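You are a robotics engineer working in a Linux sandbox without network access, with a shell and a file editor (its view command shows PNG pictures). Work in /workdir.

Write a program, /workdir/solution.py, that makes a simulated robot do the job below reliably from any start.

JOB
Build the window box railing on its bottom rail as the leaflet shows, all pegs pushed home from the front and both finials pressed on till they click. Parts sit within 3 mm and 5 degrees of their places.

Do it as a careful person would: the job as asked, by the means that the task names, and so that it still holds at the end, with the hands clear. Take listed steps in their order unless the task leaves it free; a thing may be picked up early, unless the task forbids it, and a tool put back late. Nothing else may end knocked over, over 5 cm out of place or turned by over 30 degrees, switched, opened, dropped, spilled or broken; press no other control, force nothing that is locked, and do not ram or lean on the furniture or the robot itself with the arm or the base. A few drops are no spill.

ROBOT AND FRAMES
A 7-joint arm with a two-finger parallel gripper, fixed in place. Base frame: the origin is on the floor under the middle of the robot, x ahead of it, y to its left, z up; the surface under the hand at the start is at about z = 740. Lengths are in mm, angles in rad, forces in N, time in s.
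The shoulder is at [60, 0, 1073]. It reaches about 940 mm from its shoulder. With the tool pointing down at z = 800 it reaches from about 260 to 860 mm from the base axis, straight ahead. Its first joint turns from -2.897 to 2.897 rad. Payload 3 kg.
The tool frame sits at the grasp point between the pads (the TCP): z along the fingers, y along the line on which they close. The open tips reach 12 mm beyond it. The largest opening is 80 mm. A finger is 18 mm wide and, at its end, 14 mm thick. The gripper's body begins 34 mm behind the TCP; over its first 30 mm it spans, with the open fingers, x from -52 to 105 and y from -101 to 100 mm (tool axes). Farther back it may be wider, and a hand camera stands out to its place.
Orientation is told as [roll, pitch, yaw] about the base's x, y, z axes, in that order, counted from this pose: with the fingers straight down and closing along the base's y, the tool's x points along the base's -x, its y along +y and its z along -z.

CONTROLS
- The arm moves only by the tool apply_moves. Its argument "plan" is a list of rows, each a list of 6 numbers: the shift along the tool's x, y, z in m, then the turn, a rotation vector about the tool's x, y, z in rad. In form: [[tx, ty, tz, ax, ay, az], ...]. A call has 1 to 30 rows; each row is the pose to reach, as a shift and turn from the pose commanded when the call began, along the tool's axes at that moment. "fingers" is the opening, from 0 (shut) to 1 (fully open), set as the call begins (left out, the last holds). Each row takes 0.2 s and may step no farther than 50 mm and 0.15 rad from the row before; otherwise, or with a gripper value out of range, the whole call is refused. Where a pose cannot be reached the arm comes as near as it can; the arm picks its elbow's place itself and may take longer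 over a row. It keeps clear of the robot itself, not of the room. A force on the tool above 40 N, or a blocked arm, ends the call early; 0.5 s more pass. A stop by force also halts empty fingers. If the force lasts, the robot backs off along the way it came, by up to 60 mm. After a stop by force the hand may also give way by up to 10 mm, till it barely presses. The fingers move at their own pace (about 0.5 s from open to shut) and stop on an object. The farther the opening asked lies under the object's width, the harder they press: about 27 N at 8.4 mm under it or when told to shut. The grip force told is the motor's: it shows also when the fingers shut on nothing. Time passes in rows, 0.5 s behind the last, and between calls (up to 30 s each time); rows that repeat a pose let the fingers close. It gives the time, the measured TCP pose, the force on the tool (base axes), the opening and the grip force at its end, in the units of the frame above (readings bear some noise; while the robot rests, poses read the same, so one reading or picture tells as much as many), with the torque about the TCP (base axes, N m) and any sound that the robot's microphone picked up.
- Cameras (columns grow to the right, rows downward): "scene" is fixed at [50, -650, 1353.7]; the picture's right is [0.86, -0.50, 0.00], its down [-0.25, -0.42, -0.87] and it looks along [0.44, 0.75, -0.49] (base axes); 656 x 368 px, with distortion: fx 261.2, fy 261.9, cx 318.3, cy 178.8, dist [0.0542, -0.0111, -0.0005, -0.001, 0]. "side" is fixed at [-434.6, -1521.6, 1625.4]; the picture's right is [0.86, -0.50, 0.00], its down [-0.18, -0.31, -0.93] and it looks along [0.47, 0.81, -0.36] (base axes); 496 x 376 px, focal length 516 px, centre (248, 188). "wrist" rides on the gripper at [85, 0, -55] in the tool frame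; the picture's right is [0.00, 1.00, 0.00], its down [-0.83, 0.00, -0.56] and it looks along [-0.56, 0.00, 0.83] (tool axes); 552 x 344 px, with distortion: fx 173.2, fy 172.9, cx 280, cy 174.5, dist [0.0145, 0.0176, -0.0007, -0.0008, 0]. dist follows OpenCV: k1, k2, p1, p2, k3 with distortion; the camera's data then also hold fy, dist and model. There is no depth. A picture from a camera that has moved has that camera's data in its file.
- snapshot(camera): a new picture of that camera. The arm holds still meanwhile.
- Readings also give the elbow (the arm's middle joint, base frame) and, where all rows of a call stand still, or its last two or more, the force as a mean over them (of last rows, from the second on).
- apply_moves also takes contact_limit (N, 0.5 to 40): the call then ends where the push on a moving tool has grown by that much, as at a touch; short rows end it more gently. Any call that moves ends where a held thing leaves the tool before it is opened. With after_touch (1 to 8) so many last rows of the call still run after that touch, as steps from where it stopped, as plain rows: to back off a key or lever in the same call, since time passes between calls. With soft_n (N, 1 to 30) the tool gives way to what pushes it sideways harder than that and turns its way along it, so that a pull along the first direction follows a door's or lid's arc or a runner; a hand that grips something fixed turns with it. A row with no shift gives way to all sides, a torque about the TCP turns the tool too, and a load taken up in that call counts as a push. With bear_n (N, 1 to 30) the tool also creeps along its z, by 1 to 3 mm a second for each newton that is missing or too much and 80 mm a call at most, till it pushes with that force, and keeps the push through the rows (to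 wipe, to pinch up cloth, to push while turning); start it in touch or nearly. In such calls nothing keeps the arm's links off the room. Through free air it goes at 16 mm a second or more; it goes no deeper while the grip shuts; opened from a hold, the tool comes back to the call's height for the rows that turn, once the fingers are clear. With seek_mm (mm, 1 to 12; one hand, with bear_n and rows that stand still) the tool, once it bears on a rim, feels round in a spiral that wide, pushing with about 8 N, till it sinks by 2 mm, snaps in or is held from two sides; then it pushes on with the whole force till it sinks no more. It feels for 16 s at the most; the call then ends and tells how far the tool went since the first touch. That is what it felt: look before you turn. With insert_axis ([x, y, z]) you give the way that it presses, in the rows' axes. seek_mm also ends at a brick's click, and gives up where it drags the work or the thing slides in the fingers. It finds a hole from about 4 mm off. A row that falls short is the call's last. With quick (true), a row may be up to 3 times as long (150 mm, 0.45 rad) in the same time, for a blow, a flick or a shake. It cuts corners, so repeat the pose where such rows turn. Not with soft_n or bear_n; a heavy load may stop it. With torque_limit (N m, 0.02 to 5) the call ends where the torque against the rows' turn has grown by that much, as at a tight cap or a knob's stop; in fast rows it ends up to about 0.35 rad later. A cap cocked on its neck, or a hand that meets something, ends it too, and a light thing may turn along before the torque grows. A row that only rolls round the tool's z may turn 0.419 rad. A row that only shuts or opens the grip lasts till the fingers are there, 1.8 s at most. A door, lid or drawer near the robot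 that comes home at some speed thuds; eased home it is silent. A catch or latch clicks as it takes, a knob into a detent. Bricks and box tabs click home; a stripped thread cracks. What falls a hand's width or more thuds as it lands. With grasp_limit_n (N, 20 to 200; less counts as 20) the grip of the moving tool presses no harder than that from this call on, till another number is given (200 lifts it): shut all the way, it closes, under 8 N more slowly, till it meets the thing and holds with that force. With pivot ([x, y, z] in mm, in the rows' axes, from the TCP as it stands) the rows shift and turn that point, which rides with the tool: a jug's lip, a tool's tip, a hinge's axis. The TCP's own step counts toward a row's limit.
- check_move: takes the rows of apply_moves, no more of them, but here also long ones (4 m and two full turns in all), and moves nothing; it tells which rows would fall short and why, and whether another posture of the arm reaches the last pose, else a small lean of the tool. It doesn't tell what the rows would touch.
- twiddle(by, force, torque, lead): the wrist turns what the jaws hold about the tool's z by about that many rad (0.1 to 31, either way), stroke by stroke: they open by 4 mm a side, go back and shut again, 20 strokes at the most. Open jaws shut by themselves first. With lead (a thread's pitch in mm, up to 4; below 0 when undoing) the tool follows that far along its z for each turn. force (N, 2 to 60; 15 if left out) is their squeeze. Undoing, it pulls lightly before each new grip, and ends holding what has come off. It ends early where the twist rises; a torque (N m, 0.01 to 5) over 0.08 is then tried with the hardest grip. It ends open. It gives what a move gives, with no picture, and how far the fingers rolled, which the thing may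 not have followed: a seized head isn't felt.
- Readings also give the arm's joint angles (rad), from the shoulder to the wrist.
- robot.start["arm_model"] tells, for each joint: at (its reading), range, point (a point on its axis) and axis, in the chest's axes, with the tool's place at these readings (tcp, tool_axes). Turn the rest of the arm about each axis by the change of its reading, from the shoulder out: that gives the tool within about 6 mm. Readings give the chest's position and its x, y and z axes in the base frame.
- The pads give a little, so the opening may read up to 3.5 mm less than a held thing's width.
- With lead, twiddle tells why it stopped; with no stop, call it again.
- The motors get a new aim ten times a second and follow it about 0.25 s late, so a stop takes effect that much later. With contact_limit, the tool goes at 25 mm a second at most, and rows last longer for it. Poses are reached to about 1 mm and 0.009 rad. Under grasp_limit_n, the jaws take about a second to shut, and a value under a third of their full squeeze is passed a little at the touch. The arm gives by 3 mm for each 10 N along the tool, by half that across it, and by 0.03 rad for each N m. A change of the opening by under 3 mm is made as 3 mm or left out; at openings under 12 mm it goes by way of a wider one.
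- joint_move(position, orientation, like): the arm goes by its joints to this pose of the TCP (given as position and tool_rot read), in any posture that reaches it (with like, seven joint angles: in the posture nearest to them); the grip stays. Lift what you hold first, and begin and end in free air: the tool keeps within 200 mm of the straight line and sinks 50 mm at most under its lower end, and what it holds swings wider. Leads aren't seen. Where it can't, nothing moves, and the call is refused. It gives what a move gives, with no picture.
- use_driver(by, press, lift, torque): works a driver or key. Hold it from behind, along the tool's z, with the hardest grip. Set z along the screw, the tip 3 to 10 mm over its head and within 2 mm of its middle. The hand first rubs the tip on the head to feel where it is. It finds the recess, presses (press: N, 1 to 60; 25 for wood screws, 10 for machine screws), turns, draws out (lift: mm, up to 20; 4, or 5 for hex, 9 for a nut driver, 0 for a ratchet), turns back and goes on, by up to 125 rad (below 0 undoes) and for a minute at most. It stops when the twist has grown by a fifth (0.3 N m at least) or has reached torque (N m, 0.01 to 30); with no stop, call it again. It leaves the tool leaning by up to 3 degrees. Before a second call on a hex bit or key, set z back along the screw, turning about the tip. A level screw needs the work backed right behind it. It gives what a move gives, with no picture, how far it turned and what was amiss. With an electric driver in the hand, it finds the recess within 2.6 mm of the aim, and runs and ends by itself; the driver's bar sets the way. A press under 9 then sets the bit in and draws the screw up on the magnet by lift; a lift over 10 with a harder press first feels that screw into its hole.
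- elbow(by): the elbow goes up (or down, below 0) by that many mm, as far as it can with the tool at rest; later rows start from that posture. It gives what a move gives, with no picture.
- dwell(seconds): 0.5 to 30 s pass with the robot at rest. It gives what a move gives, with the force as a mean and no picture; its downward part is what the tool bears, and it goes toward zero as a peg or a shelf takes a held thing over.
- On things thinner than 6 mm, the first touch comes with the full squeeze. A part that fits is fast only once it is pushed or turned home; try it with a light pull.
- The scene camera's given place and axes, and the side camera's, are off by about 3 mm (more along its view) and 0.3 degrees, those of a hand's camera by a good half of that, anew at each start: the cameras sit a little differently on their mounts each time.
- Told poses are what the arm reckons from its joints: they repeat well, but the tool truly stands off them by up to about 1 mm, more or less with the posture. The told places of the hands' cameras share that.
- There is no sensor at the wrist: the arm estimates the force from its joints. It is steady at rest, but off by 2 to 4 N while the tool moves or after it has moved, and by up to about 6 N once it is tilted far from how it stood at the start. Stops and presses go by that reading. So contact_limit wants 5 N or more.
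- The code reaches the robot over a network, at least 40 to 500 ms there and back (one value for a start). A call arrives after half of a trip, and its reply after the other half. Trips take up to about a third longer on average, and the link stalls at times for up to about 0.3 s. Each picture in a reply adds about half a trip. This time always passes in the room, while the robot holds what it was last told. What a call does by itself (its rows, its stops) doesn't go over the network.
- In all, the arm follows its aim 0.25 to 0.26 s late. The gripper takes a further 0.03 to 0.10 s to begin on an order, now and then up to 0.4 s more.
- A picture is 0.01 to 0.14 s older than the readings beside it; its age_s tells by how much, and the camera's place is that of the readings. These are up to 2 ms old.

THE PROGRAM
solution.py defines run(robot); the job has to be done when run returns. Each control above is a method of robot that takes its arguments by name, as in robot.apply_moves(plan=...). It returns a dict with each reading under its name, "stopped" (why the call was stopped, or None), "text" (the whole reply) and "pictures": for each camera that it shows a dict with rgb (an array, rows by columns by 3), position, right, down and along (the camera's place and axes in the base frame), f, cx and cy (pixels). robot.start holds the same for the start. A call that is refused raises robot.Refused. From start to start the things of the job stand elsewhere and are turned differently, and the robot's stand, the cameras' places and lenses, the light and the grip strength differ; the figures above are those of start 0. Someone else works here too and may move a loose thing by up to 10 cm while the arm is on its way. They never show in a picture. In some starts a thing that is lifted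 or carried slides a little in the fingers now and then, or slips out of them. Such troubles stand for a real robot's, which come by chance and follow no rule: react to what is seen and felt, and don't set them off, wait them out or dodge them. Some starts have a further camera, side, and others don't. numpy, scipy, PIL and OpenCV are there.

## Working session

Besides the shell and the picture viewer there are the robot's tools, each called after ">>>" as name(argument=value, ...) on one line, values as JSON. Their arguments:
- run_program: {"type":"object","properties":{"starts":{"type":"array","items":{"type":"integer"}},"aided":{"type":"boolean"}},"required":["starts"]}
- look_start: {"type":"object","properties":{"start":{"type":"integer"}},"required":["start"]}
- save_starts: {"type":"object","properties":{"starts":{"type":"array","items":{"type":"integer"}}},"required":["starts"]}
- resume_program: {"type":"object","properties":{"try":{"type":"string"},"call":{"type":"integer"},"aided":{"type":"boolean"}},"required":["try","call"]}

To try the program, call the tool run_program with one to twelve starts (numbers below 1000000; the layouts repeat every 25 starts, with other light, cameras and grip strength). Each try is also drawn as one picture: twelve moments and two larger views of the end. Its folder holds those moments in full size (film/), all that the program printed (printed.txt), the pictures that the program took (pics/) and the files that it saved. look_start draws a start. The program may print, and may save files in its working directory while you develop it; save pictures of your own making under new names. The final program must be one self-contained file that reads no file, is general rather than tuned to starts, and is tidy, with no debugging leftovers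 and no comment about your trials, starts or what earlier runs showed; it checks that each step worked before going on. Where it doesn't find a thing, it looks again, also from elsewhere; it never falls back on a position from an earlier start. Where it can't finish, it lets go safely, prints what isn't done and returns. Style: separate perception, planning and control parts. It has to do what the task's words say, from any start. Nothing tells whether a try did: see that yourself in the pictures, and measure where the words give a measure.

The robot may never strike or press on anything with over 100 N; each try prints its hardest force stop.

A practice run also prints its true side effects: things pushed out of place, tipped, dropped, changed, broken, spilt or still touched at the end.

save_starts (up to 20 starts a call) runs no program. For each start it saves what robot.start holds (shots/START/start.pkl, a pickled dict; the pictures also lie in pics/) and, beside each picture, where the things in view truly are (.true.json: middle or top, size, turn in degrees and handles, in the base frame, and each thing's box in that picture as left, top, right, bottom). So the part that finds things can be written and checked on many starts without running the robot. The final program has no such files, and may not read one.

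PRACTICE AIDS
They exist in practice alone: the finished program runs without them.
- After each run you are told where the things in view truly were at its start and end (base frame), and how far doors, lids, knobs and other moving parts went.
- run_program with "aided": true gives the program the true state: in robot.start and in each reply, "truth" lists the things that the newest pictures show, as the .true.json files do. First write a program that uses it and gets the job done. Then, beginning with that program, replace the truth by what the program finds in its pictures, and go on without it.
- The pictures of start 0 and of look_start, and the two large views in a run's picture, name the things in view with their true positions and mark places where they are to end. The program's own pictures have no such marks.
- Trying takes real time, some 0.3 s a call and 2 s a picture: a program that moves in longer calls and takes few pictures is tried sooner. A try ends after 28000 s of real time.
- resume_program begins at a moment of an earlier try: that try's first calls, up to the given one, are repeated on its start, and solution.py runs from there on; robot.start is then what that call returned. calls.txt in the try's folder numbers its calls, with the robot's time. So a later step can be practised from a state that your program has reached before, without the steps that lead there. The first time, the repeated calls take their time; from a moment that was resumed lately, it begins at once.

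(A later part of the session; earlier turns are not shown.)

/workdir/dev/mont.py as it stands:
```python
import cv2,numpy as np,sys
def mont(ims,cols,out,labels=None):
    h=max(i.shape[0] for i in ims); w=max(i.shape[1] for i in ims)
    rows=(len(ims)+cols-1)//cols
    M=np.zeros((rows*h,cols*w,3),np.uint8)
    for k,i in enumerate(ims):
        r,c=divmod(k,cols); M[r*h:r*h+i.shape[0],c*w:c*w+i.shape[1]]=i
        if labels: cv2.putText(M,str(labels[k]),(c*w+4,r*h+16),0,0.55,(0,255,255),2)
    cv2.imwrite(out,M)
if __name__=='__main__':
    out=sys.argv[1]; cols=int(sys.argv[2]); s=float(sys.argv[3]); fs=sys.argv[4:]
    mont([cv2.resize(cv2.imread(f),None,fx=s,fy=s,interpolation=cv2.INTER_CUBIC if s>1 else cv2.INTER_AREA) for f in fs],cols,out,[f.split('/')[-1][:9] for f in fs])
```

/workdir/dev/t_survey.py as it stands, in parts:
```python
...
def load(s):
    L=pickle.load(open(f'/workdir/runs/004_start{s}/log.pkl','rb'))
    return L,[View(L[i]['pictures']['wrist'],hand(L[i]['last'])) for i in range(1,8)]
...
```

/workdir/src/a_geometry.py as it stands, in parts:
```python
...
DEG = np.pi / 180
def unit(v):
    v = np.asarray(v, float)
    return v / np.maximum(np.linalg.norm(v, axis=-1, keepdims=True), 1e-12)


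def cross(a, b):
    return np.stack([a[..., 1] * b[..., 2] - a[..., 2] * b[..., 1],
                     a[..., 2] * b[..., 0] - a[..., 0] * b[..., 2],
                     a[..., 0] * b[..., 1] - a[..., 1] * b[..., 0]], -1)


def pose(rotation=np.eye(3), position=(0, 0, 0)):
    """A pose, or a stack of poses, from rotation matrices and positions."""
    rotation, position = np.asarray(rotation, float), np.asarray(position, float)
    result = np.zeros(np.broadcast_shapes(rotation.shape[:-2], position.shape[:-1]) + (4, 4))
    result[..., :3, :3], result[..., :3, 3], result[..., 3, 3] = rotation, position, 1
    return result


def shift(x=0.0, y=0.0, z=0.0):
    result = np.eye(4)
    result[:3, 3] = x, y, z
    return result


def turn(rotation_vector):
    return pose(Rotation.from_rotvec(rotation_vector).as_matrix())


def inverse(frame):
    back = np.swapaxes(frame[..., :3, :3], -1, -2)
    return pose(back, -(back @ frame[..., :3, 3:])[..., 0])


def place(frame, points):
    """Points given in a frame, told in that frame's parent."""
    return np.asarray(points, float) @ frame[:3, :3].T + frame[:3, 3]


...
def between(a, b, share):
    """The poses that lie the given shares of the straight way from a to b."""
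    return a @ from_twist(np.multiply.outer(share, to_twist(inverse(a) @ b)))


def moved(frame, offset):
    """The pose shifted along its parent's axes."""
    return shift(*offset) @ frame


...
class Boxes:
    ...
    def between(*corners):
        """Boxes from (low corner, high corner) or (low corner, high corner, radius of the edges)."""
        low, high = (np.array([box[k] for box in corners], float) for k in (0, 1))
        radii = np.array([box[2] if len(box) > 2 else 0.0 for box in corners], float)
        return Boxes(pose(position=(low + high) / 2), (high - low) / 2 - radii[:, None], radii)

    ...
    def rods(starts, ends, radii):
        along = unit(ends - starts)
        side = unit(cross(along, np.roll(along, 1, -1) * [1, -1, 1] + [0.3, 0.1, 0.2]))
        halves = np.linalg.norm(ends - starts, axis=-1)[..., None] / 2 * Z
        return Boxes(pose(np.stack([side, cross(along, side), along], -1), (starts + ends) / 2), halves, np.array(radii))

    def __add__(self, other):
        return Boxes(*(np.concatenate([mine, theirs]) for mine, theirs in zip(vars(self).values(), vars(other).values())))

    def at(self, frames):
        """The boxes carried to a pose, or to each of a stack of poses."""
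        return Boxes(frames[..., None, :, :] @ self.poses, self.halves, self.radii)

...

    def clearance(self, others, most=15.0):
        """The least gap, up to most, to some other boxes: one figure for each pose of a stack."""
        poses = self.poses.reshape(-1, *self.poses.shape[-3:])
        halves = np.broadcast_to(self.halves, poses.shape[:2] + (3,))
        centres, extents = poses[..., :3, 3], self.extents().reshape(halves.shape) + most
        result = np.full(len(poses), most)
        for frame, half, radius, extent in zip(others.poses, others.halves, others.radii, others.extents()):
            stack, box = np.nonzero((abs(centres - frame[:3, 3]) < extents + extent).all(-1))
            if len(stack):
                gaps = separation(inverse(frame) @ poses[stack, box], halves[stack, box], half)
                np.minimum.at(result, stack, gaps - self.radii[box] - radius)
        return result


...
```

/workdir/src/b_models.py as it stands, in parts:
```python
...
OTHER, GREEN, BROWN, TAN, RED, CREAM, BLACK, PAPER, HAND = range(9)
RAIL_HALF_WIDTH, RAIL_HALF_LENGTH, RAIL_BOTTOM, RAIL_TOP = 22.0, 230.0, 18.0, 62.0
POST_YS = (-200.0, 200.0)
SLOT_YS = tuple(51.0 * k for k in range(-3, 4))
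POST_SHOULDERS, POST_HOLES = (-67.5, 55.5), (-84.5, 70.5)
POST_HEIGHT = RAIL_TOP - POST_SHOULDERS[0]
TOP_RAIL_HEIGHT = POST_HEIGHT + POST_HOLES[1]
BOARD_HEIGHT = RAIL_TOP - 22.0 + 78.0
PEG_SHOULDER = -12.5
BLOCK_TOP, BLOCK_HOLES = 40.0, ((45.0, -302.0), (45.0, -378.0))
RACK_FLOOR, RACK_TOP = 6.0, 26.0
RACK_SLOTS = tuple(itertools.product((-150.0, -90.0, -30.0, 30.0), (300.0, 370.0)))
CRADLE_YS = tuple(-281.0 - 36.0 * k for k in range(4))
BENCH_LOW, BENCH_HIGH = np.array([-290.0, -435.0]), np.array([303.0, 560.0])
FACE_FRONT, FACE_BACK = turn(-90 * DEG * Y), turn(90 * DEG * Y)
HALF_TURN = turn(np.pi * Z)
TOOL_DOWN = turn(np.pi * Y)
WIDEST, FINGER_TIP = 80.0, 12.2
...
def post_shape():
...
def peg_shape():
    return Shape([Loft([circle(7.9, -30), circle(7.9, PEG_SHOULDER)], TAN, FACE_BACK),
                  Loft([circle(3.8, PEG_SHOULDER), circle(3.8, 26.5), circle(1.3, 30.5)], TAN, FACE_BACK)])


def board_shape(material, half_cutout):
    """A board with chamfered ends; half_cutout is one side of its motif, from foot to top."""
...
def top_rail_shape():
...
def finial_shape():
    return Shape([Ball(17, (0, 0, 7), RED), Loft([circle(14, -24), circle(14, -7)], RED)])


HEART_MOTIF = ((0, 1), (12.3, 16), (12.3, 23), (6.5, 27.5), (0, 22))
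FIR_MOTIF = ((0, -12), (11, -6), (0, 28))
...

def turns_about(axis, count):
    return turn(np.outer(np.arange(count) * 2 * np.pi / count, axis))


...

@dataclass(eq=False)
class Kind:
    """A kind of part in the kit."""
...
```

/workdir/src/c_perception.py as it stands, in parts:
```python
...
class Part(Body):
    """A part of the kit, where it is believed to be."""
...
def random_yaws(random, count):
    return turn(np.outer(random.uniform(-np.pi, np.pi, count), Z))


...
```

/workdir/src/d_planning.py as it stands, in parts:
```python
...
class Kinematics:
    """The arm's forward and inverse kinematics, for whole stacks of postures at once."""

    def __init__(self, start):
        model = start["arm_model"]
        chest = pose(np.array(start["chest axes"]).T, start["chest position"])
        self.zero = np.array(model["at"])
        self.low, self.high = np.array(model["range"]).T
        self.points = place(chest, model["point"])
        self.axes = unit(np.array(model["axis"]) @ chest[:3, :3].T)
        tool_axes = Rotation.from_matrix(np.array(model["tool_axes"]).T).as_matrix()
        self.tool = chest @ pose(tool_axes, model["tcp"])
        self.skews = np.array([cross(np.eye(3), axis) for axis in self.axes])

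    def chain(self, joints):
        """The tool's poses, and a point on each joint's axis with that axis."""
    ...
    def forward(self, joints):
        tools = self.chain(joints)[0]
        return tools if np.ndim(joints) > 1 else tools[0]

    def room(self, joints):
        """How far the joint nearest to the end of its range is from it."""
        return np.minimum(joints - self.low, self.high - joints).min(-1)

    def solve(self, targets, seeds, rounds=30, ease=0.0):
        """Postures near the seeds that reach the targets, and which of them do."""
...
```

```bash
cd /workdir; python - <<'E'
s=open('src/b_models.py').read()
i=s.index('def turns_about(')
s=s[:i]+'''FIXED_BOXES = Boxes.between(
    ((*BENCH_LOW, -60), (BENCH_HIGH[0], 1500, 0)),
    ((-RAIL_HALF_WIDTH, -RAIL_HALF_LENGTH, RAIL_BOTTOM), (RAIL_HALF_WIDTH, RAIL_HALF_LENGTH, RAIL_TOP)),
    *(((-55, y - 16, 0), (55, y + 16, 30)) for y in (-130, 130)),
    *(((-190, y - 10, 0), (-120, y + 10, 12)) for y in (-150, 150)),
    ((19, -405, 0), (71, -275, BLOCK_TOP)),
    ((-170, 265, 0), (50, 405, RACK_TOP)),
    ((-97, -405, 0), (-30, -265, 3)),
    *(((-66, y - 7, 0), (-38, y + 7, 19)) for y in CRADLE_YS),
    ((74, -215, 0), (275, 215, 8)), ((200, -215, 0), (275, 215, 200)),
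    ((-30, 488, 0), (BENCH_HIGH[0], 1500, 160)), ((50, 500, 0), (BENCH_HIGH[0], 1500, 360)),
    ((335, 100, -700), (1200, 1500, 1500)), ((560, -1500, -700), (1200, 100, 1500)),
    ((-600, -1500, -700), (1200, -620, 60)), ((-600, -1500, 0), (1200, -720, 300)),
) + Boxes.between(((-5, -215, 0), (40, 215, 322))).at(shift(72) @ turn(33 * DEG * Y))

CAMERA = shift(85, 0, -55) @ pose(np.array([Y, -unit([0.83, 0, 0.56]), unit([-0.56, 0, 0.83])]).T)
HAND_BOXES = Boxes.between(
    ((-20, -103, -62), (20, 103, -34), 4), ((-32, -103, -100), (32, 103, -58), 8),
    ((-52, -17, -82), (-20, 17, -45)), ((-47, -90, -165), (47, 47, -100), 15),
) + Boxes.between(((-17, -14, -24), (17, 14, 0))).at(CAMERA) + Boxes.rods(
    np.array([[88.0, 0, -76]]), np.array([[35.0, 0, -105]]), [14.0])
FINGER_BOXES = Boxes.between(((-9, 0, 3), (9, 15, FINGER_TIP), 1), ((-9.6, 0, -8), (9.6, 18.5, 3), 1),
                             ((-10.6, 0, -38), (10.6, 26.5, -8), 1))
PAD_POINTS = np.mgrid[-7.5:8:3, 0:1, -4:12:3].reshape(3, -1).T


def jaws(tools, opening):
    """The poses of the two fingers, each with its pad's face in its own x-z plane."""
    out = pose(position=np.multiply.outer(np.divide(opening, 2), Y))
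    return tools @ out, tools @ HALF_TURN @ out


def hand_clearance(tools, opening, obstacles, most=15.0):
    return np.min([HAND_BOXES.at(tools).clearance(obstacles, most)]
                  + [FINGER_BOXES.at(jaw).clearance(obstacles, most) for jaw in jaws(tools, opening)], 0)


def turns_about(axis, count):
    return turn(np.outer(np.arange(count) * 2 * np.pi / count, axis))


def slides(axis, farthest):
    return pose(position=np.outer(np.arange(-farthest, farthest + 1, 6), axis))


@dataclass
class Grasps(Table):
    """Ways to put the hand to a part, in the part's frame."""
    tool: np.ndarray
    width: np.ndarray
    cost: np.ndarray


def pinches(boxes, *families, step=10):
    """Grasps from all sides of a part that leave the hand clear of it and the pads well on it.

    A family is the axis that the fingers close along, the part's width there, the points to
    aim at, and how far short of them the tool may stay.
    """
    rows = []
    for closing, width, centres, depths in families:
        level = pose(np.array([cross(closing, Z), closing, Z]).T)
        rows += [(shift(*centre) @ level @ spin @ shift(z=-depth), width, depth / 20 + np.linalg.norm(centre) / 300)
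                 for centre in centres for depth in depths for spin in turns_about(Y, 360 // step)]
    grasps = Grasps(*map(np.array, zip(*rows)))
    pads = PAD_POINTS @ grasps.tool[:, :3, :3].transpose(0, 2, 1) + grasps.tool[:, None, :3, 3]
    cover = boxes.contain(pads).mean(1)
    grasps.cost += 1 - cover
    return grasps[(cover > 0.13) & (hand_clearance(grasps.tool, grasps.width + 6, boxes) > 2.2)]


def presses_from_above(*points):
    """The shut fingertips set flat on some points."""
    tools = np.array([shift(*point) @ spin @ TOOL_DOWN @ shift(z=-FINGER_TIP)
                      for point in points for spin in turns_about(Z, 8)])
    return Grasps(tools, np.zeros(len(tools)), np.zeros(len(tools)))


def presses_on_head():
    """An edge of the shut fingertips set against a peg's head."""
    tilts = np.arange(10, 61, 5) * DEG
    tools = np.array([shift(-30, 0, -1.5) @ turn(-tilt * Y) @ TOOL_DOWN @ shift(9, 0, -FINGER_TIP) @ side
                      for tilt in tilts for side in turns_about(Z, 2)])
    return Grasps(tools, np.zeros(len(tools)), np.repeat(abs(tilts - 0.5), 2))


@dataclass(eq=False)
class Kind:
    """A kind of part in the kit."""
    name: str
    count: int
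    shape: Shape
    boxes: Boxes             # its bulk, for keeping clear of it
    symmetries: np.ndarray   # the turns that leave it as it is
    end_for_end: np.ndarray
    lookalikes: list         # series of further changes of pose that leave it looking much the same
    rests: list              # the attitudes in which it is found on a level top, the steadiest first
    grasps: Grasps
    presses: Grasps


UPSIDE_DOWN, ON_ITS_SIDE = turn(np.pi * X), turn(90 * DEG * X)


def post_kind():
    low, high = POST_SHOULDERS
    boxes = Boxes.between(((-17, -17, low), (17, 17, high)), ((-8, -11, -100.5), (8, 11, 86)),
                          ((-5, -5, 86), (5, 5, 100.5), 2))
    body = np.outer([-52, -34, -16, 0, 14, 28, 36, 44], Z)
    grasps = pinches(boxes, (X, 34, body, (0, 7, 14)), (Y, 34, body, (0, 7, 14)),
                     (X, 16, [74 * Z], (0, 5)), (Y, 22, [74 * Z], (0, 5)))
    return Kind("post", 2, post_shape(), boxes, turns_about(Z, 2), shift(z=low + high) @ UPSIDE_DOWN,
                [slides(Z, 30), turns_about(Z, 24)[:12], slides(Z, 6)], [FACE_FRONT, ON_ITS_SIDE, np.eye(4)],
                grasps, presses_from_above(100.5 * Z))


def peg_kind():
    boxes = Boxes.between(((-30, -8, -8), (PEG_SHOULDER, 8, 8), 6), ((PEG_SHOULDER, -4, -4), (30.5, 4, 4), 4))
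    grasps = pinches(boxes, (Y, 16, np.outer([-21, -25], X), (0, 3, 5.5, 8)), step=5)
    return Kind("peg", 4, peg_shape(), boxes, turns_about(X, 24), HALF_TURN, [], [turn(5 * DEG * Y)],
                grasps, presses_on_head())


def board_kind(name, count, material, motif):
    boxes = Boxes.between(((-5, -23, -78), (5, 23, 78)))
    grasps = pinches(boxes, (X, 10, [66 * Z], (0, 4)), (Y, 46, np.outer([66, 45, 0], Z), (0, 9, 13, 17)))
    return Kind(name, count, board_shape(material, motif), boxes, turns_about(Z, 2), UPSIDE_DOWN, [slides(Z, 18)],
                [FACE_FRONT, np.eye(4)], grasps, presses_from_above(78 * Z))


def top_rail_kind():
    boxes = Boxes.between(((-RAIL_HALF_WIDTH, -RAIL_HALF_LENGTH, -15), (RAIL_HALF_WIDTH, RAIL_HALF_LENGTH, 15)))
    grasps = pinches(boxes, (X, 44, np.outer([-24, 0, 24], Y), (0, 6)), step=15)
    return Kind("top rail", 1, top_rail_shape(), boxes, turns_about(Z, 2), UPSIDE_DOWN, [slides(Y, 54)],
                [np.eye(4)], grasps, presses_from_above(15 * Z))


def finial_kind():
    boxes = Boxes.between(((-17, -17, -10), (17, 17, 24), 17), ((-14, -14, -24), (14, 14, -7), 4))
    return Kind("finial", 2, finial_shape(), boxes, turns_about(Z, 24), UPSIDE_DOWN, [],
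                [np.eye(4), turn(85 * DEG * Y)], pinches(boxes, (Y, 34, [7 * Z], (0, 3, 6)), step=5),
                presses_from_above(24 * Z))


POST, PEG, TOP_RAIL, FINIAL = post_kind(), peg_kind(), top_rail_kind(), finial_kind()
HEART, FIR = board_kind("heart board", 4, RED, HEART_MOTIF), board_kind("fir board", 3, CREAM, FIR_MOTIF)
KINDS = TOP_RAIL, POST, FINIAL, HEART, FIR, PEG


@dataclass(eq=False)
class Seat:
    """A place for a part, and how the part gets into it."""
    pose: np.ndarray
    way: np.ndarray = field(default_factory=lambda: -Z)  # the direction in which it goes in
    depth: float = 0.0    # how far it travels from the mouth till it is home
    short: float = 0.0    # how far from home it is let go, to be pressed home afterwards
    force: float = 7.0    # the push that sets it in
    fast: bool = False    # whether it must be pressed home

    def backed(self, distance):
        return moved(self.pose, -distance * self.way)


def peg_seats(height):
    return [Seat(shift(-RAIL_HALF_WIDTH - PEG_SHOULDER, y, height), X, 43, 18, 14, True) for y in POST_YS]


def board_seats(ys):
    return [Seat(shift(0, y, BOARD_HEIGHT), depth=22, force=12) for y in ys]


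STEPS = (
    ("posts", POST, [Seat(shift(0, y, POST_HEIGHT), depth=33, force=16) for y in POST_YS]),
    ("lower pegs", PEG, peg_seats(POST_HEIGHT + POST_HOLES[0])),
    ("heart boards", HEART, board_seats(SLOT_YS[::2])),
    ("fir boards", FIR, board_seats(SLOT_YS[1::2])),
    ("top rail", TOP_RAIL, [Seat(shift(z=TOP_RAIL_HEIGHT), depth=45, force=16)]),
    ("upper pegs", PEG, peg_seats(TOP_RAIL_HEIGHT)),
    ("finials", FINIAL, [Seat(shift(0, y, FINIAL_HEIGHT), depth=14.5, force=14, fast=True) for y in POST_YS]),
)
RACK_SEATS = [Seat(shift(x, y, RACK_FLOOR + 78), depth=RACK_TOP - RACK_FLOOR, force=12) for x, y in RACK_SLOTS]
BLOCK_SEATS = [Seat(shift(x, y, BLOCK_TOP - POST_SHOULDERS[0]), depth=33, force=16) for x, y in BLOCK_HOLES]
HOLDERS = {POST: BLOCK_SEATS, HEART: RACK_SEATS, FIR: RACK_SEATS}


'''
s=s.replace("PEG_SHOULDER = -12.5\n","FINIAL_HEIGHT = POST_HEIGHT + 86.0 + 24.0\nPEG_SHOULDER = -12.5\n")
open('src/b_models.py','w').write(s)

a=open('src/a_geometry.py').read()
a=a.replace('''@dataclass
class Boxes:''','''class Table:
    """For dataclasses whose fields are arrays of one length: they are indexed and joined row by row."""

    def __len__(self):
        return len(next(iter(vars(self).values())))

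    def __getitem__(self, index):
        return type(self)(*(column[index] for column in vars(self).values()))

    def __add__(self, other):
        return type(self)(*map(np.concatenate, zip(vars(self).values(), vars(other).values())))


@dataclass
class Boxes(Table):''')
a=a.replace('''    def __add__(self, other):
        return Boxes(*(np.concatenate([mine, theirs]) for mine, theirs in zip(vars(self).values(), vars(other).values())))

''','')
a=a.replace('''    def clearance(self, others''','''    def contain(self, points):
        return np.any([np.linalg.norm(np.maximum(abs(place(inverse(frame), points)) - half, 0), axis=-1) <= radius
                       for frame, half, radius in zip(self.poses, self.halves, self.radii)], 0)

    def clearance(self, others''')
open('src/a_geometry.py','w').write(a)

p=open('src/d_planning.py').read().rstrip('\n')
p=p.replace('''    def __init__(self, start):
        model = start["arm_model"]
        chest = pose(''','''    def __init__(self, start, frame=np.eye(4)):
        model = start["arm_model"]
        chest = inverse(frame) @ pose(''')
p+='''

    def seeds(self, targets):
        """For each target some postures, with the elbow up, to begin solving from."""
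        first = np.array([(0, 0.2, 0, 2.0, roll, 1.2, spin) for roll in (-1.4, 0, 1.4) for spin in (-2.6, -0.8, 1.0)])
        ahead, aim = self.tool[:2, 3] - self.points[0, :2], targets[:, :2, 3] - self.points[0, :2]
        bearing = self.zero[0] + np.angle((aim @ [1, 1j]) / (ahead @ [1, 1j]))
        return first + bearing[:, None, None] * np.eye(7)[0]

    def strain(self, joints):
        """How awkward postures are: near the ends of the ranges, or with the elbow swung out."""
        near = np.maximum(0.45 - np.minimum(joints - self.low, self.high - joints), 0)
        return (8 * (near ** 2).sum(-1) + 0.25 * joints[..., 2] ** 2 + 0.06 * joints[..., 4] ** 2
                + 2 * np.maximum(-0.5 - joints[..., 1], 0) + 2 * np.maximum(0.7 - joints[..., 3], 0))

    def links(self, joints):
        """The bulk of the forearm and wrist."""
        tools, points, axes = self.chain(joints)
        wrist, across, neck = points[:, 5], axes[:, 5], tools[:, :3, 3] - 207 * tools[:, :3, 2]
        starts = [points[:, 3], wrist - 60 * across, wrist, neck + 40 * tools[:, :3, 2]]
        ends = [wrist, wrist + 60 * across, neck, neck - 15 * tools[:, :3, 2]]
        return Boxes.rods(np.stack(starts, 1), np.stack(ends, 1), [65.0, 55.0, 50.0, 50.0])

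    def stand(self):
        """The bulk of the arm's own foot and the plate under it."""
        shoulder = self.points[0]
        return Boxes.rods(np.array([shoulder - 600 * Z] * 2), np.array([shoulder, shoulder - 450 * Z]), [95.0, 150.0])


@dataclass
class Holds(Table):
    """Grasps on a part at a given pose."""
    grasp: np.ndarray    # which of the kind's grasps
    tool: np.ndarray
    cost: np.ndarray
    joints: np.ndarray


@dataclass
class Transfer:
    """A part, a seat for it, and one grasp that serves at both ends."""
    part: Part
    seat: Seat
    pick: Holds
    put: Holds
    lift: np.ndarray     # the shift that takes the part out of where it lies
    cost: float


STAND_OFF, HOVER, LEAST_GAP, FINGER_PLAY = 50.0, 14.0, 1.0, 6.0


class Planner:
    """Finds grasps, postures and routes that keep the arm clear of everything it knows of."""

    def __init__(self, kinematics, parts, random):
        self.arm, self.parts, self.random = kinematics, parts, random
        self.fixed = FIXED_BOXES + kinematics.stand()

    def obstacles(self, but=None):
        return sum((part.kind.boxes.at(part.pose) for part in self.parts if part is not but), self.fixed)

    def holds(self, grasps, symmetries, frame, travel, obstacles, among=slice(None)):
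        """The grasps on a part at a pose with which the hand can come, go, and shift by travel."""
        numbers = np.arange(len(grasps))[among]
        tools = (frame @ symmetries[:, None] @ grasps.tool[numbers]).reshape(-1, 4, 4)
        numbers = np.tile(numbers, len(symmetries))
        holds = Holds(numbers, tools, np.full(len(tools), 8.0), np.zeros((len(tools), 7)))[tools[:, 2, 2] < 0.2]
        for back, share in ((0, 0), (0, 1), (1, 0), (0, 0.5), (0.6, 0), (0.3, 0)):
            tools = moved(holds.tool, share * travel) @ shift(z=-back * STAND_OFF)
            width = grasps.width[holds.grasp]
            gap = hand_clearance(tools, width + FINGER_PLAY * (width > 0), obstacles, 8.0)
            holds.cost = np.minimum(holds.cost, gap)
            holds = holds[gap > LEAST_GAP]
        holds.cost = 1.5 / holds.cost + grasps.cost[holds.grasp] / 2 + 0.6 * (1 + holds.tool[:, 2, 2])
        return holds

    def reach(self, holds, travel, obstacles):
        """The holds that the arm can take and leave again, once for each posture that does it."""
        seeds = self.arm.seeds(holds.tool)
        holds = holds[np.repeat(np.arange(len(holds)), seeds.shape[1])]
        if len(holds):
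            holds.joints, solved = self.arm.solve(holds.tool, seeds.reshape(-1, 7), 24, ease=0.5)
            holds = holds[solved & (self.arm.room(holds.joints) > 0.1)]
        for offset, back in ((0, 0), (travel, 0), (0, STAND_OFF)):
            if len(holds):
                joints, solved = self.arm.solve(moved(holds.tool, offset * np.ones(3)) @ shift(z=-back), holds.joints, 5)
                holds.cost = holds.cost + self.arm.strain(joints) / 3
                holds = holds[solved & (self.arm.room(joints) > 0.08) & (self.arm.links(joints).clearance(obstacles) > 8)]
        return holds

    def way_out(self, part):
        """A shift that takes a part out of where it lies without carrying anything along, or None."""
        for seat in HOLDERS.get(part.kind, []) + [seat for _, kind, seats in STEPS if kind is part.kind for seat in seats]:
            if np.linalg.norm(part.pose[:3, 3] - seat.pose[:3, 3]) < seat.depth and part.pose[2, 2] > 0.98:
                return -seat.way * (seat.depth + HOVER)
        obstacles = self.obstacles(part)
        length = part.pose[:3, np.ptp(part.shape.vertices, axis=0).argmax()]
        for way in (Z, unit(Z + length), unit(Z - length), unit(Z + 4 * length), unit(Z - 4 * length)):
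            path = part.kind.boxes.at(pose(position=np.outer(np.arange(0, 41, 5), way)) @ part.pose)
            gaps = np.array([path.clearance(obstacles[k:k + 1], 3.0) for k in range(len(obstacles))])
            if (gaps.min(1) > np.minimum(gaps[:, 0], 0) - 1.5).all():
                return 40 * way
        return None

    def pair(self, picks, puts, travels, obstacles):
        """The cheapest pick and put that share a grasp and that the arm can reach, or None."""
        def cheapest(holds):
            costs = np.full(1 + max(picks.grasp.max(initial=0), puts.grasp.max(initial=0)), np.inf)
            np.minimum.at(costs, holds.grasp, holds.cost)
            return costs

        bound, best = cheapest(picks) + cheapest(puts), None
        order = np.argsort(bound)[:np.isfinite(bound).sum()]
        for chunk in np.split(order, [8, 24, 56, 120, 250]):
            if not len(chunk) or (best and bound[chunk[0]] + 0.7 > best[0]):
                break
            pick, put = (self.reach(few_of_each(holds[np.isin(holds.grasp, chunk)]), travel, obstacles)
                         for holds, travel in zip((picks, puts), travels))
            cost = pick.cost[:, None] + put.cost + 0.12 * np.linalg.norm(pick.joints[:, None] - put.joints, axis=2)
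            cost[pick.grasp[:, None] != put.grasp] = np.inf
            if cost.min(initial=np.inf) < (best[0] if best else np.inf):
                row, column = np.unravel_index(cost.argmin(), cost.shape)
                best = cost.min(), pick[row], put[column]
        return best

    def seat_holds(self, part, seat, obstacles, among=slice(None)):
        travel = -seat.way * (seat.depth - seat.short + HOVER)
        return self.holds(part.kind.grasps, part.kind.symmetries, seat.backed(seat.short), travel, obstacles, among), travel

    def picks(self, part):
        """The holds on a part where it lies, and the shift that lifts it out."""
        lift = self.way_out(part)
        among = slice(0) if lift is None else slice(None)
        return self.holds(part.kind.grasps, part.kind.symmetries, part.pose, Z if lift is None else lift,
                          self.obstacles(part), among), lift

    def direct(self, part, seats):
        """The best way to bring a part to one of some seats with a single grasp, or None."""
        (picks, lift), obstacles, found = self.picks(part), self.obstacles(part), []
        for seat in seats if len(picks) else ():
            puts, travel = self.seat_holds(part, seat, obstacles, np.unique(picks.grasp))
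            if best := self.pair(picks, puts, (lift, travel), obstacles):
                found.append(Transfer(part, seat, *best[1:], lift, best[0]))
        return min(found, key=lambda transfer: transfer.cost, default=None)

    def stations(self, part, count=150):
        """Free places to set a part down in, the roomiest and nearest first."""
        kind, obstacles = part.kind, self.obstacles(part)
        rests = np.array(kind.rests[:2 if kind is POST else 1])
        poses = random_yaws(self.random, 4000) @ rests[self.random.integers(len(rests), size=4000)]
        poses[:, :2, 3] = self.random.uniform(BENCH_LOW, (BENCH_HIGH[0], 450), (len(poses), 2))
        poses[:, 2, 3] = -(poses[:, 2, :3] @ kind.shape.vertices.T).min(1)
        corners = kind.shape.bounds.vertices @ poses[:, :2, :3].transpose(0, 2, 1) + poses[:, None, :2, 3]
        rim = np.minimum(corners - BENCH_LOW, BENCH_HIGH - corners).min((1, 2))
        gap = np.minimum(kind.boxes.at(poses).clearance(obstacles[1:], 60.0), rim + 15)
        cost = np.linalg.norm(poses[:, :2, 3] - part.pose[:2, 3], axis=1) / 8 - gap
        free = [Seat(poses[k]) for k in np.argsort(cost) if gap[k] > 18][:count]
        holders = [seat for seat in HOLDERS.get(kind, [])
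                   if all(np.linalg.norm((other.pose - seat.pose)[:2, 3]) > 25 for other in self.parts)]
        return holders + free if kind in (HEART, FIR) else free[:count // 2] + holders + free[count // 2:]

    def by_station(self, part, seats):
        """The first half of a way to one of some seats on which the part is set down and taken anew."""
        (picks, lift), obstacles, found = self.picks(part), self.obstacles(part), []
        ends = [self.seat_holds(part, seat, obstacles) for seat in seats]
        onward = np.unique(np.concatenate([puts.grasp for puts, _ in ends]))
        for station in self.stations(part) if len(picks) else ():
            puts, travel = self.seat_holds(part, station, obstacles, np.unique(picks.grasp))
            again = self.seat_holds(part, station, obstacles, onward)[0] if len(puts) else puts
            first = len(again) and self.pair(picks, puts, (lift, travel), obstacles)
            seconds = [self.pair(again, last, (travel, way), obstacles) for last, way in ends] if first else []
            if any(seconds):
                cost = first[0] + min(second[0] for second in seconds if second)
                found.append(Transfer(part, station, *first[1:], lift, cost))
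                if len(found) == 4:
                    break
        return min(found, key=lambda transfer: transfer.cost, default=None)

    def best_posture(self, holds, travel, obstacles, joints):
        """The cheapest of some holds for an arm that comes from a posture, or None."""
        holds = self.reach(holds[np.argsort(holds.cost)[:40]], travel, obstacles)
        return holds[np.argmin(holds.cost + 0.15 * np.linalg.norm(holds.joints - joints, axis=1))] if len(holds) else None

    def route(self, start, goal, opening, load=None, but=None):
        """A way between two postures: straight up, across through some postures, straight down.

        load is the bulk of what the hand carries, in the tool's frame. Gives the postures of the
        way across, or None.
        """
        obstacles, ends = self.obstacles(but), np.array([start, goal])
        tools = self.arm.forward(ends)

        def gaps(frames, most):
            gap = hand_clearance(frames, opening, obstacles, most)
            return gap if load is None else np.minimum(gap, load.at(frames).clearance(obstacles, most))

        least = np.minimum(gaps(tools, 2.0), 2.0) - 1.5
        share = np.linspace(0, 1, 2 + int(abs(goal - start).max() / 0.7))[:, None]
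        for margin, height in itertools.product((25.0, 10.0), tools[:, 2, 3].min() + np.arange(0, 400, 35)):
            rises = np.maximum(height - tools[:, 2, 3], 0)
            tops = pose(position=np.outer(rises, Z)) @ tools
            if gaps(tops, margin).min() < margin or any(
                    gaps(between(tool, top, np.linspace(0, 1, 2 + int(rise / 10))), 2.0).min() < gap
                    for tool, top, rise, gap in zip(tools, tops, rises, least)):
                continue
            raised, solved = self.arm.solve(tops, ends, 12)
            postures = raised[0] + share * (raised[1] - raised[0])
            frames = self.arm.forward(postures)
            frames[:, :3, 3] = tops[0, :3, 3] + share * (tops[1, :3, 3] - tops[0, :3, 3])
            bent, straight = self.arm.solve(frames, postures, 12)
            postures = np.where((straight & (self.arm.room(bent) > 0.05))[:, None], bent, postures)
            path = np.concatenate([np.linspace(a, b, 24) for a, b in zip(postures, postures[1:])])
            if (solved.all() and gaps(self.arm.forward(path), margin).min() >= margin
                    and self.arm.links(path).clearance(obstacles).min() > 8):
                return postures
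        return None


def few_of_each(holds, count=5):
    """The cheapest few holds for each grasp."""
    holds = holds[np.lexsort((holds.cost, holds.grasp))]
    return holds[np.arange(len(holds)) - np.searchsorted(holds.grasp, holds.grasp) < count]


def viewpoint(target, distance, elevation, azimuth):
    """The tool's pose from which the wrist camera looks at a point; at azimuth 0 it looks to the back."""
    tilt = turn(azimuth * DEG * Z) @ turn((elevation - 56) * DEG * Y) @ TOOL_DOWN
    camera = tilt @ CAMERA
    return moved(tilt, np.array(target) - camera[:3, 3] - distance * camera[:3, 2])


'''
open('src/d_planning.py','w').write(p)
E
grep -n "def look" -A12 dev/exlib.py solution.py | head -30
cat > dev/t_plan.py <<'E'
from lib import *
from S import *
import time
print({k.name:len(k.grasps) for k in KINDS})
def tilt(T): return int(np.degrees(np.arccos(-T[2,2])))
for s in map(int,sys.argv[1:]):
    G,ps=pickle.load(open(f'lay{s}.pkl','rb')); K={k.name:k for k in KINDS}; parts=[Part(K[n].shape,p,K[n]) for n,p in ps]
    d=pickle.load(open(f'/workdir/shots/{s}/start.pkl','rb')); P=Planner(Kinematics(d,G),parts,np.random.default_rng(0)); print('==',s); t0=time.time()
    for name,kind,seats in STEPS:
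        seats=list(seats)
        for it in range(6):
            if not seats: break
            t=time.time(); loose=[p for p in parts if p.kind is kind and not p.built]
            T=[x for x in (P.direct(p,seats[:1] if kind in (HEART,FIR) else seats) for p in loose) if x]
            if not T: T=[x for x in (P.by_station(p,seats) for p in loose) if x]
            if not T: print('  FAIL',name,[(p.pose[:3,3].round(),len(P.picks(p)[0]),P.way_out(p)) for p in loose]); break
            x=min(T,key=lambda x:x.cost); g=kind.grasps[x.pick.grasp]
            a=P.arm.solve(np.array([moved(x.pick.tool,x.lift),moved(x.put.tool,-x.seat.way*(x.seat.depth-x.seat.short+HOVER))]),np.array([x.pick.joints,x.put.joints]),8)[0]
            r=P.route(*a,g.width,kind.boxes.at(inverse(g.tool)),x.part)
            if kind is POST or x.cost>3.5 or r is None or x.seat not in seats: print(f"  {kind.name} {x.part.pose[:3,3].round()}->{x.seat.pose[:3,3].round()} c{x.cost:.1f} g{g.tool[:3,3].round()} tilt {tilt(x.pick.tool)},{tilt(x.put.tool)} q{x.put.joints.round(1)} h{None if r is None else P.arm.forward(r)[:,2,3].round()} {time.time()-t:.1f}s")
            x.part.pose=x.seat.pose
            if x.seat in seats: seats.remove(x.seat); x.part.built=True
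    print('  ',round(time.time()-t0))
E
cd dev; export OMP_NUM_THREADS=1 OPENBLAS_NUM_THREADS=1; (python t_plan.py 0 1 > ../v/o1 2>&1 & python t_plan.py 2 9 > ../v/o2 2>&1; wait; cat ../v/o1 ../v/o2 | sed 's/  */ /g')
```

```text
dev/exlib.py:21:    def look(s,target,dist,el,az,tag='',snap=True):
dev/exlib.py-22-        # camera axis: elevation below horizontal el, azimuth az (deg)
dev/exlib.py-23-        R=rpy(0,-np.radians(55.8-el),np.radians(az))
dev/exlib.py-24-        ax=R@np.array([-.562,0,.827]); c=np.array(target)-dist*ax
dev/exlib.py-25-        s.go(c-R@np.array([85,0,-55.]),R)
dev/exlib.py-26-        if snap: s.snap('wrist',tag)
{'top rail': 42, 'post': 764, 'finial': 204, 'heart board': 278, 'fir board': 278, 'peg': 466}
== 0
 post [ 197. -422. 17.]->[ 0. -200. 130.] c1.4 g[ 0. 0. 36.] tilt 10,80 q[ 0.5 0.5 -0.1 2.1 -1.1 1.5 -0.5] h[302. 302. 302. 302.] 0.6s
 post [-124. -258. 19.]->[ 0. 200. 130.] c2.6 g[ 5. 0. 75.] tilt 13,80 q[ 0.8 0.4 0. 2.2 -2.1 1.1 -0.5] h[309. 309. 309. 309.] 0.2s
 FAIL lower pegs [(array([ -62., -282., 21.]), 0, array([ 0., 0., 40.])), (array([ -63., -353., 21.]), 60, array([ 0., 0., 40.])), (array([ -63., -317., 21.]), 0, array([ 0., 0., 40.]))]
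 24
== 1
 post [-115. -95. 52.]->[ 0. -200. 130.] c1.1 g[ 0. 0. 28.] tilt 4,59 q[0.5 0.5 0.1 2. 1. 1.3 0.7] h[245. 245. 245.] 1.4s
 post [ 176. -318. 17.]->[ 0. 200. 130.] c2.0 g[ 7. 0. 46.] tilt 20,70 q[ 1.5 0.6 0. 1.9 -2. 0.8 -0.7] h[308. 308. 308. 308. 308.] 0.3s
 heart board [-30. 370. 84.]->[ 0. 51. 118.] c0.8 g[ 0. 0. 66.] tilt 10,9 q[ 1.2 0.4 -0. 1.9 0.2 0.7 -1.3] hNone 0.5s
 14
{'top rail': 42, 'post': 764, 'finial': 204, 'heart board': 278, 'fir board': 278, 'peg': 466}
== 2
 post [ -87. -290. 33.]->[ 0. -200. 130.] c1.6 g[ 0. 0. 36.] tilt 6,99 q[0.3 0.8 0.2 1.8 1.3 1.8 0.6] h[238. 238. 238. 238.] 0.3s
 FAIL posts [(array([ -86., -172., 17.]), 1, array([ 0., 0., 40.]))]
 FAIL upper pegs [(array([ 51., -200., 8.]), 0, array([ 0., 0., 40.]))]
 15
== 9
 post [-235. -327. 17.]->[ 0. -200. 130.] c1.7 g[ 4. 0. 33.] tilt 49,39 q[ 0.7 0.4 0.1 2.4 -0. -0.3 -3.2] h[236. 236. 236.] 0.4s
 post [ -80. -130. 17.]->[ 0. 200. 130.] c2.5 g[ 0. -14. 36.] tilt 2,89 q[0.9 0.9 0.3 1.6 1.6 1.3 0.6] h[246. 246. 246.] 0.1s
 heart board [-90. 370. 84.]->[ 0. -51. 118.] c0.7 g[ 0. 0. 66.] tilt 0,0 q[ 1.1 0.4 -0.1 1.9 0.1 0.8 -1.4] hNone 0.6s
 heart board [-30. 370. 84.]->[ 0. 51. 118.] c0.8 g[ 0. 0. 66.] tilt 10,9 q[ 1.1 0.5 -0. 1.8 0.2 0.8 -1.4] hNone 0.5s
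 heart board [ 30. 300. 83.]->[ 0. 153. 118.] c1.1 g[ 0. 0. 66.] tilt 20,19 q[ 1.4 0.6 -0.2 1.7 0.6 0.8 1.6] hNone 0.3s
 fir board [-30. 300. 84.]->[ 0. 102. 118.] c0.8 g[ 0. 0. 66.] tilt 0,0 q[ 1.2 0.6 -0. 1.7 0. 0.9 -1.2] hNone 0.3s
 FAIL upper pegs [(array([-110., -286., 10.]), 0, array([ 0., 0., 40.]))]
 14
```

```bash
cd /workdir/dev; cat > t_dbg.py <<'E'
from lib import *
from S import *
def setup(s):
    G,ps=pickle.load(open(f'lay{s}.pkl','rb')); K={k.name:k for k in KINDS}; parts=[Part(K[n].shape,p,K[n]) for n,p in ps]
    d=pickle.load(open(f'/workdir/shots/{s}/start.pkl','rb')); return parts,Planner(Kinematics(d,G),parts,np.random.default_rng(0))
def build(parts,k):
    for _,kind,seats in STEPS[:k]:
        for seat in seats:
            p=[p for p in parts if p.kind is kind and not p.built][0]; p.pose=seat.pose; p.built=True
if __name__=='__main__':
  parts,P=setup(0); build(parts,1); peg=[p for p in parts if p.kind is PEG]
  for seat in STEPS[1][2]:
    h,_=P.seat_holds(peg[0],seat,P.obstacles(peg[0])); print(len(h),[(PEG.grasps.tool[g][:3,3].round(1).tolist(),int(np.degrees(np.arcsin(PEG.grasps.tool[g][0,2])))) for g in np.unique(h.grasp)][:12])
  for p in peg:
    h,_=P.picks(p); print(p.pose[:3,3],len(h),[(PEG.grasps.tool[g][:3,3].round(1).tolist(),int(np.degrees(np.arcsin(PEG.grasps.tool[g][0,2])))) for g in np.unique(h.grasp)][:8])
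  p=peg[1]; ob=P.obstacles(p)
  for d in (0,3,5.5,8):
    T=(shift(*p.pose[:3,3])@shift(-23)@turn(-15*DEG*Y)@TOOL_DOWN@shift(z=-d))[None]
    print(d,[(k,g.round(1)) for k in range(len(ob)) if (g:=hand_clearance(T,22,ob[k:k+1])[0])<3])
  parts,P=setup(9); build(parts,2); b=[p for p in parts if p.kind is HEART and abs(p.pose[0,3]+90)<3][0]; x=P.direct(b,STEPS[2][2][1:2]); ob=P.obstacles(b); load=HEART.boxes.at(inverse(HEART.grasps.tool[x.pick.grasp]))
  for h in (36,100,150,200,250):
    T=moved(x.pick.tool,h*Z)[None]; print(h,hand_clearance(T,10,ob,30),load.at(T).clearance(ob,30))
  for h in (36,100,150,200,250):
    T=moved(x.put.tool,h*Z)[None]; print(h,hand_clearance(T,10,ob,30),load.at(T).clearance(ob,30))
E
python t_dbg.py | sed 's/np.float64//g'
```

```text
68 [([-21.0, 0.0, 0.0], 14), ([-21.0, 0.0, 0.0], 25), ([-21.5, 0.0, -3.0], 10), ([-21.8, 0.0, -2.9], 14), ([-22.3, 0.0, 2.7], 25), ([-22.0, 0.0, -5.4], 10), ([-22.4, 0.0, -5.3], 14), ([-23.8, 0.0, 4.8], 30), ([-23.3, 0.0, 5.0], 25), ([-22.4, 0.0, -7.9], 10), ([-23.1, 0.0, -7.7], 14), ([-23.7, 0.0, -7.5], 19)]
0 []
[ -62.2  -281.54   21.27] 0 []
[ -62.71 -353.17   21.4 ] 0 []
[ -62.88 -317.21   21.46] 0 []
[ -62.67 -389.31   20.75] 78 [([-21.0, 0.0, -5.5], 0), ([-21.5, 0.0, -5.5], 5), ([-21.5, 0.0, 5.5], 5), ([-21.0, 0.0, 5.5], 0), ([-20.5, 0.0, 5.5], -4), ([-20.0, 0.0, 5.4], -9), ([-20.0, 0.0, -5.4], -10), ([-20.5, 0.0, -5.5], -5)]
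0 [(44, (-2.1)), (46, (-2.4))]
3 [(44, (-1.9)), (46, (-1.8))]
5.5 [(44, (-0.9)), (46, (-1.0))]
8 [(44, (0.8)), (46, (0.0))]
36 [30] [15]
100 [30] [23]
150 [30] [23]
200 [30] [30]
250 [30] [30]
36 [30] [13]
100 [30] [30]
150 [30] [30]
200 [30] [30]
250 [30] [30]
```

```bash
cd /workdir; python - <<'E'
s=open('src/b_models.py').read()
i=s.index('FINGER_BOXES ='); j=s.index('PAD_POINTS')
s=s[:i]+'''FINGER_BOXES = Boxes.between(((-9.2, 0, -8), (9.2, 14, FINGER_TIP), 1), ((-10.6, 0, -38), (10.6, 26.5, -24), 1)) + (
    Boxes.between(((-9.8, -12, -39), (9.8, 0, -1.5), 1)).at(shift(0, 14, FINGER_TIP) @ turn(18 * DEG * X)))
'''+s[j:]
s=s.replace("Boxes.between(((-30, -8, -8), (PEG_SHOULDER, 8, 8), 6),","Boxes.between(((-31.5, -8, -8), (PEG_SHOULDER + 1.5, 8, 8), 7.5),")
open('src/b_models.py','w').write(s)
p=open('src/d_planning.py').read().replace("50.0, 14.0, 1.0, 6.0","50.0, 14.0, 0.7, 4.5"); open('src/d_planning.py','w').write(p)
E
cd dev; cat > t_dbg2.py <<'E'
from t_dbg import *
parts,P=setup(0); build(parts,1); peg=[p for p in parts if p.kind is PEG]; seat=STEPS[1][2][1]; ob=P.obstacles(peg[0])
for th in (10,15,20,25):
  for ph in (22,26,30,34,38):
    T=seat.backed(18)@shift(-23)@turn(ph*DEG*X)@turn(-th*DEG*Y)@TOOL_DOWN@shift(z=-5.5); out=[]
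    for nm,TT in (('',T),('hov',moved(T,-39*X)),('off',T@shift(z=-50))):
        out+=[f"{nm}b{b}:{ob.poses[k][:3,3].round().astype(int).tolist()}={g:.0f}".replace(' ','') for b in range(len(HAND_BOXES)) for k in range(len(ob)) if (g:=HAND_BOXES[b:b+1].at(TT[None]).clearance(ob[k:k+1])[0])<1]
    print(th,ph,*out)
E
python t_dbg2.py
```

```text
10 22 b2:[0,200,124]=-9 b2:[0,200,122]=0 hovb0:[-90,301,84]=-2 hovb0:[-135,-4,27]=-0
10 26 b2:[0,200,124]=-7 b2:[0,200,122]=0 hovb0:[-135,-4,27]=-4
10 30 b2:[0,200,124]=-3 hovb0:[-135,-4,27]=-6
10 34 b2:[0,200,124]=1 hovb0:[-135,-4,27]=-7 hovb1:[-135,-4,27]=-3
10 38 b0:[0,130,15]=-2 hovb0:[-135,-4,27]=-7 hovb1:[-135,-4,27]=-11
15 22 b2:[0,200,124]=-4 hovb0:[-90,301,84]=-2 hovb0:[-135,-4,27]=-3
15 26 b2:[0,200,124]=-4 hovb0:[-135,-4,27]=-8
15 30 b2:[0,200,124]=-1 hovb0:[-135,-4,27]=-10
15 34 hovb0:[-135,-4,27]=-12 hovb1:[-135,-4,27]=-6
15 38 b0:[0,130,15]=-1 hovb0:[-135,-4,27]=-12 hovb1:[-135,-4,27]=-14
20 22 b0:[-90,301,84]=-2 hovb0:[-90,301,84]=-2 hovb0:[-135,-4,27]=-5
20 26 hovb0:[-135,-4,27]=-12
20 30 hovb0:[-135,-4,27]=-15 hovb1:[-135,-4,27]=-1
20 34 hovb0:[-135,-4,27]=-17 hovb1:[-135,-4,27]=-9
20 38 b0:[0,130,15]=-1 hovb0:[-135,-4,27]=-17 hovb1:[-135,-4,27]=-17
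25 22 b0:[-90,301,84]=-5 hovb0:[-90,301,84]=-1 hovb0:[-135,-4,27]=-8
25 26 b0:[-90,301,84]=-1 hovb0:[-135,-4,27]=-15
25 30 hovb0:[-135,-4,27]=-20 hovb1:[-135,-4,27]=-5
25 34 b1:[-135,-4,27]=-1 hovb0:[-135,-4,27]=-21 hovb1:[-135,-4,27]=-13
25 38 b0:[0,130,15]=0 b1:[-135,-4,27]=-5 b4:[-135,-4,27]=0 hovb0:[-135,-4,27]=-21 hovb1:[-135,-4,27]=-21
```

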